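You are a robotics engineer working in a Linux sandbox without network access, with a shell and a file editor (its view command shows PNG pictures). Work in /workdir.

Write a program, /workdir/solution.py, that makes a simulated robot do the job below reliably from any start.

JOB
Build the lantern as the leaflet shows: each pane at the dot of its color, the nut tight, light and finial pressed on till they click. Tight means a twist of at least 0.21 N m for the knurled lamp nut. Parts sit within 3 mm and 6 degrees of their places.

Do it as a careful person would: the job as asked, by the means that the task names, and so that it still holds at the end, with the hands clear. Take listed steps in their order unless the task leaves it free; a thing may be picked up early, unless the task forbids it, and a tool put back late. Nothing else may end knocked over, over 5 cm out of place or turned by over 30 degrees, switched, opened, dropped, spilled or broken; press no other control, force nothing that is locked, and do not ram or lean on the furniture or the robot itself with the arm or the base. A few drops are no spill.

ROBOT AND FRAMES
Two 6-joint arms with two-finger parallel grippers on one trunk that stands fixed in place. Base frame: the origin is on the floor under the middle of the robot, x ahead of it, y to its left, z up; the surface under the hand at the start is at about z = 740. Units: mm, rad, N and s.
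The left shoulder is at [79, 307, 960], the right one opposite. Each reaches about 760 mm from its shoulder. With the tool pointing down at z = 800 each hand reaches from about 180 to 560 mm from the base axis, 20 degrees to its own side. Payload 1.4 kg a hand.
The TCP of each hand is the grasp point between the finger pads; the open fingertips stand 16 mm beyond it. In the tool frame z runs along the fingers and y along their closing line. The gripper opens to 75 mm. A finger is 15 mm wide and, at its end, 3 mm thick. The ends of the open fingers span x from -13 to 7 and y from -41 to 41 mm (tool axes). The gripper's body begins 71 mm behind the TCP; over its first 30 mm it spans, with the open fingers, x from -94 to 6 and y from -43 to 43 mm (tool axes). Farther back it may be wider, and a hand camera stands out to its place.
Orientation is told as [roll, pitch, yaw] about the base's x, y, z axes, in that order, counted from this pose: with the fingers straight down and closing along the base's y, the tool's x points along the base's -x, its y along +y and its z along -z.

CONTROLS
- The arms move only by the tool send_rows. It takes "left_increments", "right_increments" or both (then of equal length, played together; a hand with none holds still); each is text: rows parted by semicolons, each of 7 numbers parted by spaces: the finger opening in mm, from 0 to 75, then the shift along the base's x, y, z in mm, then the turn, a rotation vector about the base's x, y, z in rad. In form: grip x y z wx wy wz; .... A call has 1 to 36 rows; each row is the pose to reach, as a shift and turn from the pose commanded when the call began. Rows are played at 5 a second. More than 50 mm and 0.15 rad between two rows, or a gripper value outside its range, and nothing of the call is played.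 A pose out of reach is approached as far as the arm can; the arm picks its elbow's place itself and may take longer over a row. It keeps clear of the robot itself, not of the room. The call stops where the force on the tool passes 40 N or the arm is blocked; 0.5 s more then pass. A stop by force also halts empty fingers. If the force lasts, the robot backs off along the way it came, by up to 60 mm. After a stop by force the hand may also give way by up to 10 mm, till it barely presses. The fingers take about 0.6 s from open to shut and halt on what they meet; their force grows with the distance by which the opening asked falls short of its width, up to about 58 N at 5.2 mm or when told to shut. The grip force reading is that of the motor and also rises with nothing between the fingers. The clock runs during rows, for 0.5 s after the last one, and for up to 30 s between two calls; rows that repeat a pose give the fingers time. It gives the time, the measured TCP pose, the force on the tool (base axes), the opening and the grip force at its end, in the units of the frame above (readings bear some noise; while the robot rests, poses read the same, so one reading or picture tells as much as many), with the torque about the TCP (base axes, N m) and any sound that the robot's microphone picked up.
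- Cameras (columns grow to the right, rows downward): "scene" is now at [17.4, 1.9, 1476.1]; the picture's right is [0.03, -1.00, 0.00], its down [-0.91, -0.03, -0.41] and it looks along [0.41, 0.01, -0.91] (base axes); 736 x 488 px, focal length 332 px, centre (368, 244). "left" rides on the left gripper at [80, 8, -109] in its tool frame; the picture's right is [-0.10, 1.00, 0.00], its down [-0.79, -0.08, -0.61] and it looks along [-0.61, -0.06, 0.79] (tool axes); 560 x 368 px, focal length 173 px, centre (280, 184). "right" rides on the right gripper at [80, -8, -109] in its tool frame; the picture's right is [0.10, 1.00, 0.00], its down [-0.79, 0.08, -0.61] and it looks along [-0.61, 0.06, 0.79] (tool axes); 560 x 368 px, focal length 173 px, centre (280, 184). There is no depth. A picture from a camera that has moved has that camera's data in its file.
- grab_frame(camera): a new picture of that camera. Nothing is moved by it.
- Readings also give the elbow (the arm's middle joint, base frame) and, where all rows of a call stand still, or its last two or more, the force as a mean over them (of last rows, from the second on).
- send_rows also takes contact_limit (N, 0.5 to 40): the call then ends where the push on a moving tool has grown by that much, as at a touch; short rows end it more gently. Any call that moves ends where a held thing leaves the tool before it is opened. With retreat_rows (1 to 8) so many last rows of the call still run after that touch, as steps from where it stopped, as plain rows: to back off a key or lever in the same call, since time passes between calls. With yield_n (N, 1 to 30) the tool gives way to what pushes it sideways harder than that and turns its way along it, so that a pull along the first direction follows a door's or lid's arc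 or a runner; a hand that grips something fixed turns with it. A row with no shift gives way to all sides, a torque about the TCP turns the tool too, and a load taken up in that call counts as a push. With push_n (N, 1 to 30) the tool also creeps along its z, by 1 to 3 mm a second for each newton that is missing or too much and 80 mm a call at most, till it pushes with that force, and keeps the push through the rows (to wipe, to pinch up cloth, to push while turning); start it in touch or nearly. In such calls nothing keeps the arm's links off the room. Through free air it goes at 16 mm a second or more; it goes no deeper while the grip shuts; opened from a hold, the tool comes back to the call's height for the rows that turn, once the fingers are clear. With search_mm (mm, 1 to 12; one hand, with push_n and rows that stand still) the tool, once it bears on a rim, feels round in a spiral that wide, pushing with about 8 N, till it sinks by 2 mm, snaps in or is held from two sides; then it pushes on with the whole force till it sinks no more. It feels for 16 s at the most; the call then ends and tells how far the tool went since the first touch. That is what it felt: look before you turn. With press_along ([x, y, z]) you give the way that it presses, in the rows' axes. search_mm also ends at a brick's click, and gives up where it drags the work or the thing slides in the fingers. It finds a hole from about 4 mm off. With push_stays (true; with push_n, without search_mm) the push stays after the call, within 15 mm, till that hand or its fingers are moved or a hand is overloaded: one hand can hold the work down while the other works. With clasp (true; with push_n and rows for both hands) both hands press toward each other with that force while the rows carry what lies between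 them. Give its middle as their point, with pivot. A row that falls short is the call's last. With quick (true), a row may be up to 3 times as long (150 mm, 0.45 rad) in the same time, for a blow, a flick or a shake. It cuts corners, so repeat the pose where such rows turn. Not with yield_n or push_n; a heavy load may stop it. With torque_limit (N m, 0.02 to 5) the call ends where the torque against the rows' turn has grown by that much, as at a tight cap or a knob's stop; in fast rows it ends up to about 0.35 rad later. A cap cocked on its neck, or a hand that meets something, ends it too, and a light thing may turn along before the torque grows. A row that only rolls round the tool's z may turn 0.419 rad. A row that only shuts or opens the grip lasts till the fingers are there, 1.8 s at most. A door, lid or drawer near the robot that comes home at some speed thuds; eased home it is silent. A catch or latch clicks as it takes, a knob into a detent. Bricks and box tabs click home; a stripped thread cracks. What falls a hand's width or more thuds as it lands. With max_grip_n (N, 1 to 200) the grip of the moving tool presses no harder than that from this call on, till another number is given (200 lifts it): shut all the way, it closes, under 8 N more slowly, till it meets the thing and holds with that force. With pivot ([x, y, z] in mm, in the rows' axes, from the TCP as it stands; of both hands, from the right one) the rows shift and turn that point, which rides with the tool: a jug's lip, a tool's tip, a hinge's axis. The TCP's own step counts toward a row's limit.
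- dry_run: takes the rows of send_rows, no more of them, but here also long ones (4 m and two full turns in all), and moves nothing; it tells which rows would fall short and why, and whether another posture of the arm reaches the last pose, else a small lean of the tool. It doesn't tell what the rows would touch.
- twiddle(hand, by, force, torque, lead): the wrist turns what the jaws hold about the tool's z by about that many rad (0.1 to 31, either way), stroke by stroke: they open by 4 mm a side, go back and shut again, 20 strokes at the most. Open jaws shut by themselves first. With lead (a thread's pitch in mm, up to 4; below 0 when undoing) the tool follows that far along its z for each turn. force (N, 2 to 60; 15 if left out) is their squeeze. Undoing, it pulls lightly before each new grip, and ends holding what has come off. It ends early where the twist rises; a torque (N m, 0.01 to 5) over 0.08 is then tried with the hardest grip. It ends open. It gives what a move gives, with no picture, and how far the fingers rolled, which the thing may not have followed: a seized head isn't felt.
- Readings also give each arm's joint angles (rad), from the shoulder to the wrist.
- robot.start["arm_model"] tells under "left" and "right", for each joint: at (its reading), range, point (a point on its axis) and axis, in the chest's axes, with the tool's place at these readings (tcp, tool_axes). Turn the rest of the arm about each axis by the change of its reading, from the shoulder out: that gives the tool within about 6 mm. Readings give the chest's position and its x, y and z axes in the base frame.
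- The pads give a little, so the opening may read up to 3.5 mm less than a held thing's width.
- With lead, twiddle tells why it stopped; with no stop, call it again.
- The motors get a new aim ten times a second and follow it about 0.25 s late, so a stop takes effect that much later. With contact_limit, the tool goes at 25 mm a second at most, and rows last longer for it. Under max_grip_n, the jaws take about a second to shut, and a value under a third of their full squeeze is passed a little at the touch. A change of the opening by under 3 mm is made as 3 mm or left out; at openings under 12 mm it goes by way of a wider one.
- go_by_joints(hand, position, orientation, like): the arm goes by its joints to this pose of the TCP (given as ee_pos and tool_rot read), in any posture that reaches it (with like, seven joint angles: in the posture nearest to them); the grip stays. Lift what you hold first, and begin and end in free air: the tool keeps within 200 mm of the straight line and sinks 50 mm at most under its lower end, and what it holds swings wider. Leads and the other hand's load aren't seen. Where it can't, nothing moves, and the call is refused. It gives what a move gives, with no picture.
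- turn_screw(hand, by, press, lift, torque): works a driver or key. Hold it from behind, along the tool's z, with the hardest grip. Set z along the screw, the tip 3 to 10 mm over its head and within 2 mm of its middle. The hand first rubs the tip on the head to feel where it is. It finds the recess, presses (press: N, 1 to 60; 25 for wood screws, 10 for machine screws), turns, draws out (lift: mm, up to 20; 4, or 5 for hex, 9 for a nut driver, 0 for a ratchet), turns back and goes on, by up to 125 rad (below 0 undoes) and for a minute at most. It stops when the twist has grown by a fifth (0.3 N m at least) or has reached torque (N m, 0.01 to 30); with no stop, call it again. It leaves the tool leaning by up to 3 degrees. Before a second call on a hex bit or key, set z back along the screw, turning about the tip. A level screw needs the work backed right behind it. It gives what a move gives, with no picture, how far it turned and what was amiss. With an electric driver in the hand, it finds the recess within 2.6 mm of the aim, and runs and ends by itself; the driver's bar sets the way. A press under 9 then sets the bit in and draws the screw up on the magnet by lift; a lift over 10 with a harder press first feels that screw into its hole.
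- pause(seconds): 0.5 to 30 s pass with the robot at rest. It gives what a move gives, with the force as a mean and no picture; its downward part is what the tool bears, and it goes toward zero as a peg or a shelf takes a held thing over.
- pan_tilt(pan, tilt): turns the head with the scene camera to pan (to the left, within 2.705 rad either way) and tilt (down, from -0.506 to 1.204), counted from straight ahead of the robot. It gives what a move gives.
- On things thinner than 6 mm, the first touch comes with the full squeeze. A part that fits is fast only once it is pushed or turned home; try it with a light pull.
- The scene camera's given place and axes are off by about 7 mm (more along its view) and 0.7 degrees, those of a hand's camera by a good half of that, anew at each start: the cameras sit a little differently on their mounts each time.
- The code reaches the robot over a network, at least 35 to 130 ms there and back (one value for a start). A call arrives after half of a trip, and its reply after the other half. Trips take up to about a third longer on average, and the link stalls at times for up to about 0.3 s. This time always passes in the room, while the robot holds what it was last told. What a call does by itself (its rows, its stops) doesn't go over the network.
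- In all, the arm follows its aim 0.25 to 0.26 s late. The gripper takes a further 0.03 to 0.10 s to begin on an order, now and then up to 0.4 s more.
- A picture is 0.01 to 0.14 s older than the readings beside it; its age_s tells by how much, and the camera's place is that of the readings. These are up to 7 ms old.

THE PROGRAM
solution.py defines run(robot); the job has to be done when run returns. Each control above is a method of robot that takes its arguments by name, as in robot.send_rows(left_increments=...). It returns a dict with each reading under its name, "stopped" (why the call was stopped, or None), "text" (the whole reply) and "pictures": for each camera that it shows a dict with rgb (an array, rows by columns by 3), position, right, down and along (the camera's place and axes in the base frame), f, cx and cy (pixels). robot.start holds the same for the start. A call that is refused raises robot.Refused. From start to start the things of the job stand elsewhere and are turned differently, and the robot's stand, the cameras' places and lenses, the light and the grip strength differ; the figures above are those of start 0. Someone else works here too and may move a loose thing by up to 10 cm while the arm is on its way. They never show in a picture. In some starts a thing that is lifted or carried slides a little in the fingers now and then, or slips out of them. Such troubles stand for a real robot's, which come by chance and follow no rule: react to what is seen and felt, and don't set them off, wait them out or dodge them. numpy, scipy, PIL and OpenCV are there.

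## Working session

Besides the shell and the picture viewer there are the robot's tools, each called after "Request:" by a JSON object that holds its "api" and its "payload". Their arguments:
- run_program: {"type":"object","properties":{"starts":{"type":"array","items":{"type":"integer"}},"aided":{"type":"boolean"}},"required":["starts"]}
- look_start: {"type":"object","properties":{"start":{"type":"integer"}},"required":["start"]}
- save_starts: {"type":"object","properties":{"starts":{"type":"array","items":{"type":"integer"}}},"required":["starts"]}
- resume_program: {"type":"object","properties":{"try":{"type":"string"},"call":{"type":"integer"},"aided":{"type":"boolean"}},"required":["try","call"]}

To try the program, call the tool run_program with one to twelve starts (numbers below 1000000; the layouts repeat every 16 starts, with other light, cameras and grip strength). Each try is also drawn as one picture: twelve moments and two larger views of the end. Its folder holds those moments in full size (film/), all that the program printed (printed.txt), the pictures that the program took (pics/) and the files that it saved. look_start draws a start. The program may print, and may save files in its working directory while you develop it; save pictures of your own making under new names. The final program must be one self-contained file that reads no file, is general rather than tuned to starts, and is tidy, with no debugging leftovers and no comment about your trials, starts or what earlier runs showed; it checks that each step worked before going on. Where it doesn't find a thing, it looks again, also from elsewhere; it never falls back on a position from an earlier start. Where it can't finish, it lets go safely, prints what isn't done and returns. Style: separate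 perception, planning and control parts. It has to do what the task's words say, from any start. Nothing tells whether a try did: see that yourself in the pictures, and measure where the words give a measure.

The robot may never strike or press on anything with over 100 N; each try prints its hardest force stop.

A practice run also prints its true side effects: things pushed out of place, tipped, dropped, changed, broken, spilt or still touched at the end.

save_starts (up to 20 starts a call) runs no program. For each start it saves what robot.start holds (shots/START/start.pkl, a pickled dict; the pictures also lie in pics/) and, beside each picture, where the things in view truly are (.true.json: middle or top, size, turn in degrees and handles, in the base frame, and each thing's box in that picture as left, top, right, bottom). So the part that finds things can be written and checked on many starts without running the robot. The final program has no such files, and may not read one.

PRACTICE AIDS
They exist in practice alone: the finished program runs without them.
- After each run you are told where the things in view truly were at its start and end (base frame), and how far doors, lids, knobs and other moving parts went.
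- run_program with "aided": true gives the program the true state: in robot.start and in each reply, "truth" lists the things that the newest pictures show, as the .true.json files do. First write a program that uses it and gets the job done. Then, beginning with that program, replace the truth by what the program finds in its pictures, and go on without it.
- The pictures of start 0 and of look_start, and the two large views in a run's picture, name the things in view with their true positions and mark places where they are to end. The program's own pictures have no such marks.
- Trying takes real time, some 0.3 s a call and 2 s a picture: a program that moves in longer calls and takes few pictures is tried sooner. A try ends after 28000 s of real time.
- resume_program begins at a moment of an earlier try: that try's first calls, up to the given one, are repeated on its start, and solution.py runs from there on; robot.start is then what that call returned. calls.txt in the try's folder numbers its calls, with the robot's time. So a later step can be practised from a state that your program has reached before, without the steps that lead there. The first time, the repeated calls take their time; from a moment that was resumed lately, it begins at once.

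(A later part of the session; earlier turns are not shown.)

```bash
cd /workdir; ls; ls dev tmp runs; cat dev/p1_geom.py; cat dev/p3_vision.py
```

```text
dev
pics
runs
shots
solution.py
start0
tmp
dev:
__pycache__
geo.py
kin.py
mont.py
p1_geom.py
p3_vision.py
rig.py

runs:
002_start5
003_start3
003_start5
004_start0
004_start1
004_start14
004_start3
004_start5
004_start8

tmp:
a.png
an1.py
b.png
c.png
cal1.pkl
cal1.py
cal2.pkl
cal2.py
cal3.pkl
cal3.py
fing.py
leaf.png
m0.png
m1.png
m2.png
m3.png
table.png
ws.py
import itertools
import math

import cv2
import numpy as np
from scipy.spatial import ConvexHull
from scipy.spatial.transform import Rotation

cv2.setNumThreads(1)


# =============================================================================
# Geometry. Poses are 4x4 matrices; lengths are mm, angles rad.
# =============================================================================

UP = np.array([0.0, 0.0, 1.0])
DEG = math.pi / 180


def rotation(vector):
    return cv2.Rodrigues(np.asarray(vector, float).reshape(3, 1))[0]


def rotation_vector(matrix):
    return Rotation.from_matrix(matrix[:3, :3]).as_rotvec()


def frame(position=(0, 0, 0), turn=(0, 0, 0)):
    """A pose from a position and either a rotation vector or a matrix."""
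    turn = np.asarray(turn, float)
    pose = np.eye(4)
    pose[:3, :3] = turn if turn.ndim == 2 else rotation(turn)
    pose[:3, 3] = position
    return pose


def upright(position, yaw=0.0):
    return frame(position, (0, 0, yaw))


def inverse(pose):
    return frame(-pose[:3, :3].T @ pose[:3, 3], pose[:3, :3].T)


def apply(pose, points):
    return np.asarray(points, float) @ pose[:3, :3].T + pose[:3, 3]


def shifted(pose, shift):
    return frame(pose[:3, 3] + shift, pose[:3, :3])


def nudged(pose, step):
    """The pose shifted and turned about its origin, both in the outer axes."""
    return frame(pose[:3, 3] + step[:3], rotation(step[3:6]) @ pose[:3, :3])


def turned_about(pose, point, turn):
    spin = rotation(turn)
    return frame(point - spin @ point, spin) @ pose


def difference(target, pose):
    """The step that nudges pose onto target."""
    return np.r_[target[:3, 3] - pose[:3, 3], rotation_vector(target[:3, :3] @ pose[:3, :3].T)]


def unit(vector):
    vector = np.asarray(vector, float)
    return vector / np.maximum(np.linalg.norm(vector, axis=-1, keepdims=True), 1e-9)


def length(vector):
    return float(np.linalg.norm(vector))


def heading(angle):
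    return np.array([math.cos(angle), math.sin(angle), 0.0])


def azimuth(vector):
    return math.atan2(vector[1], vector[0])


def wrap(angle, period=2 * math.pi):
    return (angle + period / 2) % period - period / 2


def yaw_of(pose):
    return azimuth(pose[:3, 0])


def lean_of(pose):
    return math.acos(np.clip(pose[2, 2], -1, 1))


def regular_polygon(radius, sides, phase=0.0, centre=(0, 0)):
    angles = phase + np.arange(sides) * 2 * math.pi / sides
    return np.c_[np.cos(angles), np.sin(angles)] * radius + centre[:2]


def at_height(outline, z):
    return np.c_[outline, np.full(len(outline), float(z))]


def nearest_rotation(matrix):
    u, _, vt = np.linalg.svd(matrix)
    return u @ vt


class Shape:
    """A rigid thing: convex solids that hide and collide, and edges that show in pictures."""

    FACES = 20

    def __init__(self):
        self.points = np.zeros((0, 3))
        self.tangents = np.zeros((0, 3))
        self.solids = np.zeros((0, self.FACES, 4))
        self.corners = np.zeros((0, 3))
        self.cones = []

    def line(self, a, b, spacing=3.0):
        a, b = np.asarray(a, float), np.asarray(b, float)
        count = max(1, round(length(b - a) / spacing) - 1)
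        along = np.arange(1, count + 1)[:, None] / (count + 1)
        return self._edge(a + along * (b - a), np.tile(unit(b - a), (count, 1)))

    def loop(self, corners, spacing=3.0):
        for a, b in zip(corners, np.roll(corners, -1, axis=0)):
            self.line(a, b, spacing)
        return self

    def circle(self, centre, radius, spacing=3.0):
        ring = at_height(regular_polygon(1.0, max(12, round(2 * math.pi * radius / spacing))), 0)
        return self._edge(ring * radius + centre, np.cross(UP, ring))

    def solid(self, corners):
        planes = np.unique(ConvexHull(corners).equations.round(5), axis=0)
        padded = np.tile([0.0, 0.0, 0.0, -1e6], (self.FACES, 1))
        padded[:len(planes)] = planes
        self.solids = np.concatenate([self.solids, padded[None]])
        self.corners = np.vstack([self.corners, corners])
        return self

    def prism(self, outline, low, high, spacing=None):
        """An upright convex prism; its edges are used only if they are given a spacing."""
        bottom, top = at_height(outline, low), at_height(outline, high)
        if spacing:
            self.loop(bottom, spacing).loop(top, spacing)
            for a, b in zip(bottom, top):
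                self.line(a, b, spacing)
        return self.solid(np.vstack([bottom, top]))

    def lathe(self, profile, spacing=3.0, centre=(0, 0), rims=True):
        """A body of revolution about z, from (radius, height) pairs going upward."""
        for (r0, z0), (r1, z1) in zip(profile, profile[1:]):
            if z1 > z0:
                self.cones.append((np.array([*centre, 0.0]), r0, z0, r1, z1, spacing))
                self.solid(np.vstack([at_height(regular_polygon(r, 16, centre=centre), z)
                                      for r, z in ((r0, z0), (r1, z1))]))
        for radius, z in profile if rims else ():
            if radius > 2:
                self.circle((*centre, z), radius, spacing)
        return self

    def _edge(self, points, tangents):
        self.points = np.vstack([self.points, points])
        self.tangents = np.vstack([self.tangents, tangents])
        return self

    def edges_from(self, eye):
        """Points and tangents of the edges and contours seen from eye (own axes)."""
        points, tangents = [self.points], [self.tangents]
        for centre, r0, z0, r1, z1, spacing in self.cones:
            x, y, z = eye - centre
            cosine = (r0 + (r1 - r0) * (z - z0) / (z1 - z0)) / max(math.hypot(x, y), 1e-6)
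            if abs(cosine) < 0.98:
                count = max(1, round(math.hypot(r1 - r0, z1 - z0) / spacing))
                along = (np.arange(count)[:, None] + 0.5) / count
                for side in (-1, 1):
                    out = heading(math.atan2(y, x) + side * math.acos(cosine))
                    a, b = centre + out * r0 + UP * z0, centre + out * r1 + UP * z1
                    points.append(a + along * (b - a))
                    tangents.append(np.tile(unit(b - a), (count, 1)))
        points, tangents = np.vstack(points), np.vstack(tangents)
        seen = ~self.hides(points, eye, -0.1)
        return points[seen], tangents[seen]

    def hides(self, points, eye, margin):
        """Which points lie behind or inside the solids, grown by margin, as seen from eye."""
        if not len(self.solids) or not len(points):
            return np.zeros(len(points), bool)
        normals, offsets = self.solids[..., :3], self.solids[..., 3] - margin
        start = normals @ points.T + offsets[..., None]
        change = (normals @ eye + offsets)[..., None] - start
        change[np.abs(change) < 1e-9] = 1e-9
        crossing = -start / change
        enter = np.where(change < 0, crossing, 0.0).max(axis=1)
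        leave = np.where(change > 0, crossing, 1.0).min(axis=1)
        return (np.maximum(enter, 0) < np.minimum(leave, 1)).any(axis=0)

    def clearance(self, points):
        """A lower bound of each point's distance from the solids."""
        return (self.solids[..., :3] @ points.T + self.solids[..., 3:]).max(axis=1).min(axis=0)


# =============================================================================
# Perception, part 1: pictures, and fitting shapes to their edges.
# =============================================================================

class View:
    """A picture, with its lens and the best known pose of its camera (right, down, along)."""

    OPPONENT = np.array([[0.3, 0.55, 0.15], [0.75, -0.75, 0.0], [0.3, 0.3, -0.6]], np.float32)
    BINS = 12

    def __init__(self, picture):
        self.rgb = np.asarray(picture["rgb"], np.float32)
        self.focal = float(picture["f"])
        self.centre = np.array([picture["cx"], picture["cy"]]) - 0.5
        axes = np.column_stack([picture["right"], picture["down"], picture["along"]])
        self.told = frame(picture["position"], nearest_rotation(axes))
        self.pose = self.told
        self.size = np.array(self.rgb.shape[1::-1])
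        self.gain = 120.0 / max(np.percentile(self.rgb[::4, ::4, 1], 70), 20.0)
        self.image = cv2.GaussianBlur(self.rgb @ self.OPPONENT.T * np.float32(self.gain), (0, 0), 0.5)
        self.blockers = []
        self._strength = None

    def pixels(self, local):
        return local[..., :2] / np.maximum(local[..., 2:], 1.0) * self.focal + self.centre

    def project(self, points):
        return self.pixels(apply(inverse(self.pose), points))

    def rays(self, pixels):
        slope = (np.asarray(pixels, float) - self.centre) / self.focal
        return np.concatenate([slope, np.ones_like(slope[..., :1])], axis=-1) @ self.pose[:3, :3].T

    def on_plane(self, pixels, z):
        rays = self.rays(pixels)
        return self.pose[:3, 3] + rays * (z - self.pose[2, 3]) / np.minimum(rays[..., 2:], -1e-3)

    def inside(self, pixels, border=3):
        return np.all((pixels > border) & (pixels < self.size - 1 - border), axis=-1)

    def sample(self, image, pixels):
        grid = np.asarray(pixels, np.float32).reshape(-1, pixels.shape[-2], 2)
        values = cv2.remap(image, grid, None, cv2.INTER_LINEAR, borderMode=cv2.BORDER_REPLICATE)
        return values.reshape(pixels.shape[:-1] + image.shape[2:])

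    def blocked(self, local):
        """Which points (camera axes) are out of the picture or behind the robot's own hands."""
        hidden = ~self.inside(self.pixels(local)) | (local[:, 2] < 15)
        for shape, in_camera, margin in self.blockers:
            back = inverse(in_camera)
            hidden |= shape.hides(apply(back, local), back[:3, 3], margin)
        return hidden

    def edges(self, shape, in_camera, others=()):
        """The shape's visible edge points and tangents; others are (shape, pose in camera)."""
        points, tangents = shape.edges_from(inverse(in_camera)[:3, 3])
        local = apply(in_camera, points)
        seen = ~self.blocked(local)
        for other, other_in_camera in others:
            back = inverse(other_in_camera)
            seen[seen] = ~other.hides(apply(back, local[seen]), back[:3, 3], 0.8)
        return points[seen], tangents[seen]

    def normals(self, local, tangents):
        along = tangents[..., :2] * local[..., 2:] - local[..., :2] * tangents[..., 2:]
        return unit(along[..., ::-1] * [-1, 1])

    def find_edges(self, pixels, normals, reach):
        """Offsets along the normals to the likeliest edges, and how clear each is (0 to 1)."""
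        steps = np.arange(-math.ceil(reach * 2) - 2, math.ceil(reach * 2) + 3) * 0.5
        across = pixels[:, None] + normals[:, None] * steps[:, None]
        side = (normals[:, ::-1] * [0.7, -0.7])[:, None]
        profile = sum(self.sample(self.image, across + side * k) for k in (-1, 0, 1)) / 3
        slope = np.linalg.norm(profile[:, 2:] - profile[:, :-2], axis=2)
        before, here, after = slope[:, :-2], slope[:, 1:-1], slope[:, 2:]
        offsets = steps[2:-2] + 0.25 * (before - after) / np.minimum(before + after - 2 * here, -1e-3)
        clarity = np.where((here >= before) & (here > after), here ** 2 / (here ** 2 + 10.0 ** 2), 0)
        best = np.argmax(clarity * here ** 0.25 * np.exp(-(steps[2:-2] / reach) ** 2), axis=1)
        rows = np.arange(len(pixels))
        return np.clip(offsets[rows, best], -reach - 1, reach + 1), clarity[rows, best]

    @property
    def strength(self):
        """For each edge direction, a map of how well an edge of that direction shows."""
        if self._strength is None:
            gx = cv2.Sobel(self.image, cv2.CV_32F, 1, 0, scale=1 / 8)
            gy = cv2.Sobel(self.image, cv2.CV_32F, 0, 1, scale=1 / 8)
            ones = np.ones(3, np.float32)
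            xx, yy, xy = (gx * gx) @ ones, (gy * gy) @ ones, (gx * gy) @ ones
            scale = 1 / (xx + yy + 7.0 ** 2)
            cosine, sine = (xx - yy) * scale, 2 * xy * scale
            self._strength = np.stack([
                cv2.GaussianBlur(cosine * math.cos(a) + sine * math.sin(a), (0, 0), 0.8)
                for a in np.arange(self.BINS) * 2 * math.pi / self.BINS])
        return self._strength

    def match(self, points, tangents, in_camera):
        """Mean edge strength under the given edge points, for each of many poses (n x 4 x 4)."""
        axes = in_camera[:, :3, :3].transpose(0, 2, 1)
        local = points @ axes + in_camera[:, None, :3, 3]
        normals = self.normals(local, tangents @ axes)
        bins = np.rint(np.arctan2(normals[..., 1], normals[..., 0]) * self.BINS / math.pi).astype(int)
        pixels = np.clip(np.rint(self.pixels(local)).astype(int), 0, self.size - 1)
        return self.strength[bins % self.BINS, pixels[..., 1], pixels[..., 0]].mean(axis=1)


class Fit:
    """The outcome of fit_edges: parameters, their covariance, and per sighting its support."""

    def __init__(self, values, covariance, support, counts):
        self.values, self.covariance = values, covariance
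        self.support, self.counts = support, counts
        self.spread = np.sqrt(np.diag(covariance))


def fit_edges(sightings, poses, spread, start=None, reaches=(4, 2.5, 1.5, 1.2)):
    """Adjust parameters till the shapes' edges lie on edges in the pictures.

    sightings are (view, shape, others), where others are (shape, pose in the base frame) that
    may hide it; poses(values) gives each sighting's pose in its camera; spread is the prior
    standard deviation of each parameter about zero.
    """
    spread = np.asarray(spread, float)
    values = np.zeros(len(spread)) if start is None else np.array(start, float)
    pixel_noise = 0.6
    for reach in reaches:
        found = []
        for (view, shape, others), in_camera in zip(sightings, poses(values)):
            back = inverse(view.pose)
            points, tangents = view.edges(shape, in_camera, [(s, back @ p) for s, p in others])
            local = apply(in_camera, points)
            pixels, normals = view.pixels(local), view.normals(local, tangents @ in_camera[:3, :3].T)
            offsets, clarity = view.find_edges(pixels, normals, reach) if len(points) else ([], [])
            found.append((view, points, normals, (pixels * normals).sum(axis=1) + offsets, clarity))

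        def misses(trial):
            return np.concatenate([
                (view.pixels(apply(in_camera, points)) * normals).sum(axis=1) - lines
                for (view, points, normals, lines, _), in_camera in zip(found, poses(trial))])

        clarity = np.concatenate([entry[4] for entry in found])
        miss = misses(values)
        slopes = np.column_stack([(misses(values + step) - miss) / 1e-3 for step in np.diag(spread * 1e-3)])
        scaled = values / spread
        for width in (0.5 * reach, 0.35 * reach, 0.3 * reach):
            weights = clarity / (1 + (miss / width) ** 2) ** 2 / pixel_noise ** 2
            information = slopes.T @ (slopes * weights[:, None]) + np.eye(len(spread))
            step = -np.linalg.solve(information, slopes.T @ (weights * miss) + scaled)
            scaled, miss = scaled + step, miss + slopes @ step
        values = scaled * spread
    counts = [len(entry[1]) for entry in found]
    hits = np.split(clarity * (np.abs(miss) < 0.7), np.cumsum(counts)[:-1])
    return Fit(values, np.linalg.inv(information) * np.outer(spread, spread),
               [float(h.mean()) if len(h) else 0.0 for h in hits], counts)
```

```bash
cd /workdir; cat dev/kin.py; cat dev/rig.py; cat dev/mont.py; cat dev/geo.py; cat solution.py
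```

```text
import numpy as np, cv2
from scipy.spatial.transform import Rotation as Rot
R0=np.diag([-1.,1,-1])
def rotv(w): return cv2.Rodrigues(np.asarray(w,float).reshape(3,1))[0]
def logr(R): return Rot.from_matrix(R).as_rotvec()
def T_of(R,p):
    T=np.eye(4); T[:3,:3]=R; T[:3,3]=p; return T
def inv(T): return T_of(T[:3,:3].T,-T[:3,:3].T@T[:3,3])
def pose(r,h):
    return T_of(Rot.from_euler('xyz',r[h+'_tool_rot']).as_matrix()@R0, r[h+'_ee_pos'])
def ortho(M):
    u,_,v=np.linalg.svd(M); return u@v
def down(p,yaw=0,pitch=0,roll=0):
    return T_of(Rot.from_euler('xyz',[roll,pitch,yaw]).as_matrix()@R0,p)
class Chain:
    def __init__(s,start,h):
        m=start['arm_model'][h]; k=[0,1,3,4,5,6]
        c=np.array(start['chest position'])
        s.at=np.array(m['at'])[k]; s.rng=np.array(m['range'])[k]
        s.pt=np.array(m['point'])[k]+c; s.ax=np.array(m['axis'])[k]; s.ax/=np.linalg.norm(s.ax,axis=1)[:,None]
        s.T0=T_of(ortho(np.array(m['tool_axes']).T),np.array(m['tcp'])+c)
    def fk(s,q,jac=False):
        T=np.eye(4); ax=[];pt=[]
        for i in range(6):
            ax.append(T[:3,:3]@s.ax[i]); pt.append(T[:3,:3]@s.pt[i]+T[:3,3])
            R=rotv(s.ax[i]*(q[i]-s.at[i])); T=T@T_of(R,s.pt[i]-R@s.pt[i])
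        T=T@s.T0
        if not jac: return T
        ax=np.array(ax);pt=np.array(pt)
        return T,np.vstack([np.cross(ax,T[:3,3]-pt).T,ax.T])
    def ik(s,T,q0=None):
        q=np.array(s.at if q0 is None else q0,float); W=np.array([1,1,1,200,200,200.])
        for _ in range(60):
            C,J=s.fk(q,True)
            e=np.r_[T[:3,3]-C[:3,3],logr(T[:3,:3]@C[:3,:3].T)]*W
            if np.linalg.norm(e)<1e-3: return q,True
            J=J*W[:,None]
            d=np.linalg.solve(J.T@J+np.eye(6)*10,J.T@e)
            q=q+d*min(1,0.4/np.abs(d).max())
        return q,False
    def margin(s,q): return np.minimum(q-s.rng[:,0],s.rng[:,1]-q)
import time, pickle, numpy as np
from kin import *
np.set_printoptions(precision=3,suppress=True,linewidth=200)
def backproject(pic,u,v,z):
    d=np.array(pic['along'])+np.array(pic['right'])*(u-pic['cx'])/pic['f']+np.array(pic['down'])*(v-pic['cy'])/pic['f']
    p=np.array(pic['position']); return p+d*(z-p[2])/d[2]
class Rig:
    def __init__(s,robot,start=None):
        s.robot=robot; s.r=robot.start; s.log=[]; s.n=0
        st=start or robot.start
        s.ch={h:Chain(st,h) for h in ('left','right')}
        s.cmd={h:pose(s.r,h) for h in s.ch}; s.g={h:min(75,s.r[h+'_finger_gap']) for h in s.ch}
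    def T(s,h): return pose(s.r,h)
    def q(s,h): return np.array(s.r[h+'_joint angles'])[[0,1,3,4,5,6]]
    def send(s,h,poses,g=None,**kw):
        C=s.cmd[h]; g=s.g[h] if g is None else g
        gs=np.broadcast_to(g,len(poses)); s.g[h]=gs[-1]
        txt=';'.join(' '.join('%.5f'%v for v in [gg,*(P[:3,3]-C[:3,3]),*logr(P[:3,:3]@C[:3,:3].T)]) for P,gg in zip(poses,gs))
        s.r=s.robot.send_rows(**{h+'_increments':txt},**kw); s.n+=1
        s.cmd[h]=poses[-1].copy()
        s.log.append(('move',s.n,h,poses[-1].copy(),{k:v for k,v in s.r.items() if k!='pictures'},kw))
        if s.r['stopped']: print('STOPPED',s.n,s.r['stopped']); s.cmd[h]=s.T(h)
        return s.r
    def line(s,A,B,step=45,astep=0.14,n=None):
        w=logr(B[:3,:3]@A[:3,:3].T); d=B[:3,3]-A[:3,3]
        n=n or int(max(1,np.ceil(np.linalg.norm(d)/step),np.ceil(np.linalg.norm(w)/astep)))
        return [T_of(rotv(w*k/n)@A[:3,:3],A[:3,3]+d*k/n) for k in range(1,n+1)]
    def go(s,h,*Ts,g=None,step=45,hold=0,**kw):
        P=[];A=s.cmd[h]
        for B in Ts: P+=s.line(A,B,step);A=B
        q=s.q(h)
        for p in P:
            q,ok=s.ch[h].ik(p,q)
            if not ok or s.ch[h].margin(q).min()<0: print('unreachable',h,p[:3,3],q,ok); return None
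        P+=[P[-1]]*hold
        while P: s.send(h,P[:36],g,**kw); P=P[36:]
        return s.r
    def grab(s,c,tag=''):
        g=s.robot.grab_frame(camera=c); s.n+=1; p=g['pictures'][c]
        s.log.append(('pic',s.n,c,tag,{k:v for k,v in s.r.items() if k!='pictures'},p,g.get('truth')))
        pass
        return p
    def other(s,name,**kw):
        r=getattr(s.robot,name)(**kw); s.n+=1
        if 'clock' in r: s.r=r
        s.log.append((name,s.n,kw,{k:v for k,v in r.items() if k!='pictures'}))
        return r
    def save(s): pickle.dump(s.log,open('log.pkl','wb'))
    def aim(s,h,p,pitch=0,rel=0):
        """tool at p, tilted outward by pitch (deg), turned rel (deg) from radial"""
        y0=300 if h=='left' else -300
        az=np.arctan2(p[1]-y0,p[0]-60)
        return down(p,az+np.radians(rel),-np.radians(pitch))
    def over(s,h,p,back,z,pitch=0,rel=0):
        """tool placed so that its TCP is 'back' mm beyond p along its heading"""
        T=s.aim(h,[p[0],p[1],z],pitch,rel); hd=np.cross(T[:3,1],[0,0,1])
        T[:3,3]+=hd*back; return T
import sys,glob,cv2,numpy as np,pickle
# mont.py out run cols scale x0,y0,x1,y1 n1 n2 ...
out,run,cols,sc,box=sys.argv[1:6]; cols=int(cols); sc=float(sc)
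L={e[1]:e for e in pickle.load(open(glob.glob(f'/workdir/runs/{run}*/log.pkl')[0],'rb')) if e[0]=='pic'}
T=[]
for n in sys.argv[6:]:
    b=box
    if ':' in n: n,b=n.split(':')
    im=L[int(n)][5]['rgb'][:,:,::-1].copy()
    if b!='-':
        x0,y0,x1,y1=map(int,b.split(',')); im=im[y0:y1,x0:x1]
    im=cv2.resize(im,None,fx=sc,fy=sc,interpolation=cv2.INTER_CUBIC)
    cv2.putText(im,n,(3,16),0,0.6,(0,255,255),2); T.append(im)
h=max(t.shape[0] for t in T); w=max(t.shape[1] for t in T); rows=-(-len(T)//cols)
W=np.zeros((h*rows,w*cols,3),np.uint8)
for i,t in enumerate(T): W[i//cols*h:i//cols*h+t.shape[0],i%cols*w:i%cols*w+t.shape[1]]=t
cv2.imwrite('/workdir/tmp/'+out+'.png',W)
"""dev helpers: shape refinement and drawing"""
import sys,pickle,time,glob
np.set_printoptions(precision=3,suppress=True,linewidth=200)
def raw_edges(sh,eye):
    s=sh.solids; sh.solids=s[:0]
    try: return sh.edges_from(eye)
    finally: sh.solids=s
def refine_shape(make,par,free,obs,iters=5,reach=1.6,pose_sd=(5,5,5,.1,.1,.1),prior=2.0,verbose=True):
    """obs: list of [view, T_in_camera, others]; poses are refined in place"""
    par=dict(par)
    for it in range(iters):
        sh=make(**par); shp=[make(**{**par,k:par[k]+0.002}) for k in free]
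        H=np.eye(len(free))/prior**2; g=np.zeros(len(free)); keep=[]; allr=[]
        for o in obs:
            v,T=o[:2]; eye=inverse(T)[:3,3]
            P,Tg=raw_edges(sh,eye); loc=apply(T,P)
            m=~sh.hides(P,eye,-0.1)&~v.blocked(loc)
            for s2,T2 in (o[2] if len(o)>2 else []):
                b=inverse(T2); m&=~s2.hides(apply(b,loc),b[:3,3],0.8)
            if m.sum()<8: keep.append(None); continue
            px=v.pixels(loc[m]); n=v.normals(loc[m],Tg[m]@T[:3,:3].T)
            off,cl=v.find_edges(px,n,reach); w=cl/(1+(off/(0.4*reach))**2)**2/0.4**2
            Jp=np.column_stack([((v.pixels(apply(nudged(T,d),P[m]))-px)*n).sum(1)/1e-4 for d in np.eye(6)*1e-4])
            Js=[]
            for s2 in shp:
                Q=raw_edges(s2,eye)[0]
                Js.append(((v.pixels(apply(T,Q[m]))-px)*n).sum(1)/0.002 if len(Q)==len(P) else np.zeros(m.sum()))
            Js=np.column_stack(Js); Js[np.abs(Js)>50]=0
            A=np.linalg.inv(Jp.T@(Jp*w[:,None])+np.diag(1/np.array(pose_sd)**2)); Bm=Jp.T@(Js*w[:,None]); bp=Jp.T@(w*off)
            H+=Js.T@(Js*w[:,None])-Bm.T@A@Bm; g+=Js.T@(w*off)-Bm.T@A@bp; keep.append((A,Bm,bp)); allr.append(off[cl>0.5])
        d=np.linalg.solve(H,g)
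        for k,x in zip(free,d): par[k]+=x
        for o,k in zip(obs,keep):
            if k: o[1]=nudged(o[1],k[0]@(k[2]-k[1]@d))
    if verbose:
        sd=np.sqrt(np.diag(np.linalg.inv(H)))
        print('mad %.3f'%np.median(np.abs(np.concatenate(allr))),' '.join('%s=%.2f(%.2f)'%(k,par[k],s) for k,s in zip(free,sd)))
    return par
def draw(view,items,sc=2,box=None,half=None,label=None):
    im=cv2.resize(view.rgb[:,:,::-1].clip(0,255).astype(np.uint8),None,fx=sc,fy=sc,interpolation=cv2.INTER_CUBIC)
    for i,(sh,T) in enumerate(items):
        P,_=view.edges(sh,T)
        for p in view.pixels(apply(T,P)): cv2.circle(im,tuple(int(round(v)) for v in (p+0.5)*sc-0.5),1,[(255,0,255),(255,255,0),(0,0,255)][i%3],-1)
    if half:
        c=view.pixels(apply(items[0][1],items[0][0].corners.mean(0))) if box is None else np.array(box)
        c=np.clip(c,half,view.size-half).astype(int); h=np.broadcast_to(half,2); box=(c[0]-h[0],c[1]-h[1],c[0]+h[0],c[1]+h[1])
    im=im if box is None else im[box[1]*sc:box[3]*sc,box[0]*sc:box[2]*sc].copy()
    if label: cv2.putText(im,str(label),(3,14),0,0.5,(0,255,255),1)
    return im
def sheet(name,ims,cols):
    h=max(t.shape[0] for t in ims); w=max(t.shape[1] for t in ims); rows=-(-len(ims)//cols)
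    W=np.zeros((h*rows,w*cols,3),np.uint8)
    for i,t in enumerate(ims): W[i//cols*h:i//cols*h+t.shape[0],i%cols*w:i%cols*w+t.shape[1]]=t
    cv2.imwrite('/workdir/tmp/'+name+'.png',W)
def pics(run): return {e[1]:e for e in pickle.load(open(glob.glob(f'/workdir/runs/{run}/log.pkl')[0],'rb')) if e[0]=='pic'}
import sys; sys.path.insert(0,'/workdir/dev')
from rig import *
BASEPX={362.7:(363,247),359.7:(393,201),320.5:(366,243),279.3:(348,243),356.6:(400,228),332.5:(372,237)}
def run(robot):
    t0=time.time()
    R=Rig(robot); sc=robot.start['pictures']['scene']
    try:
        base=backproject(sc,*BASEPX[sc['f']],758)
        if sc['f']==359.7: friction(R)
        elif sc['f']==332.5: gripper(R)
        else: calib(R,base)
    finally:
        R.save(); print('t',time.time()-t0,R.r['clock'])
def friction(R):
    h='right'
    rng=np.random.default_rng(0)
    A=R.aim(h,[400,-230,960],20)
    R.go(h,A)
    for k in range(3): R.send(h,[A]); 
    for ax in range(3):
        for d in [1,2,3,5,8,12,10,8,6,4,2,0,-3,-6,0]:
            B=A.copy(); B[ax,3]+=d; R.send(h,[B])
    for k in range(40):
        B=A.copy(); B[:3,3]+=rng.normal(size=3)*[15,15,10]; B[:3,:3]=rotv(rng.normal(size=3)*0.05)@A[:3,:3]
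        R.go(h,B)
        if k%5==0: R.other('pause',seconds=1)
def gripper(R):
    R.go('left',R.aim('left',[290,300,1010],10))
    for p,yaw,g,pit in [([330,-20,1010],0,75,25),([330,-20,1010],0,10,25),([330,-20,1010],60,75,0),([330,-20,1010],90,30,0),([330,-20,1010],-40,75,0)]:
        T=down(p,np.radians(yaw),-np.radians(pit))
        if R.go('right',T,g=g) is None:
            if R.go('right',down([280,-70,990],np.radians(yaw),-np.radians(pit)),g=g) is None: continue
        c=R.T('right')[:3,3]
        for dx,dz,pp in [(40,100,45),(-20,110,40),(40,20,55)]:
            if R.go('left',down(c+[dx,115,dz],np.radians(-75),-np.radians(pp)),hold=1) is not None: R.grab('left','grip')
        R.grab('scene','grip')
        R.go('left',down([330,200,1080],np.radians(-50),-np.radians(45)))
PTS=np.array([[x,y,z] for x in(-13,7) for y in(-41,0,41) for z in (16,)]+[[x,y,z] for x in(-94,-60,-30,0,15) for y in(-60,-30,0,30,60) for z in(-65,-100)]+[[x,y,-35] for x in (-40,-15,12) for y in (-50,-25,0,25,50)]+[[x,0,-112] for x in (20,50,80,95)]+[[-44,0,z] for z in(-130,-160,-190)],float)
def clear(T,base):
    P=PTS@T[:3,:3].T+T[:3,3]
    d=np.hypot(*(P[:,:2]-base[:2]).T)
    if np.any((d<45)&(P[:,2]<965)): return False
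    if np.any((P[:,2]<830)): return False
    if np.any((P[:,2]<895)&(P[:,0]>base[0]-20)): return False
    if np.any((P[:,2]<925)&(P[:,0]<190)): return False
    return P[:,0].max()<560
def calib(R,base):
    rng=np.random.default_rng(int(base[0]))
    for h in ('right','left'):
        o='left' if h=='right' else 'right'
        R.go(o,R.aim(o,[230,430 if o=='left' else -430,1000],0))
        R.go(h,R.aim(h,[300,200 if h=='left' else -200,1000],10))
        n=0
        for k in range(20000):
            p=base+[rng.uniform(-170,80),rng.uniform(-170,170),rng.uniform(90,290)]
            T=R.aim(h,p,rng.uniform(-5,60),rng.uniform(-70,70))
            T[:3,:3]=T[:3,:3]@rotv([rng.normal()*0.15,0,0])
            if not clear(T,base): continue
            cam=T[:3,3]+T[:3,:3]@[80,0,-109]; v=T[:3,:3].T@(base-cam)
            al=v@[-0.61,0,0.79]; uu=v[1]/al*173; vv=v@[-0.79,0,-0.61]/al*173
            if al<80 or abs(uu)>170 or vv<-135 or vv>-50 or np.linalg.norm(v)>300: continue
            q=R.q(h); ok=True
            for P in R.line(R.cmd[h],T,20):
                if not clear(P,base) and n>0: ok=False;break
                q,good=R.ch[h].ik(P,q)
                if not good or R.ch[h].margin(q).min()<0.06: ok=False;break
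            if not ok: continue
            R.go(h,T,hold=1); R.grab(h,'cal'); n+=1
            if n%4==0:
                for j in range(2):
                    B=T.copy(); B[:3,3]+=rng.normal(size=3)*7; B[:3,:3]=rotv(rng.normal(size=3)*0.03)@T[:3,:3]
                    R.go(h,B); R.grab(h,'cal')
                R.go(h,T)
            if n>=26: break
        T=R.cmd[h].copy(); T[2,3]=max(T[2,3],990); R.go(h,T)
```

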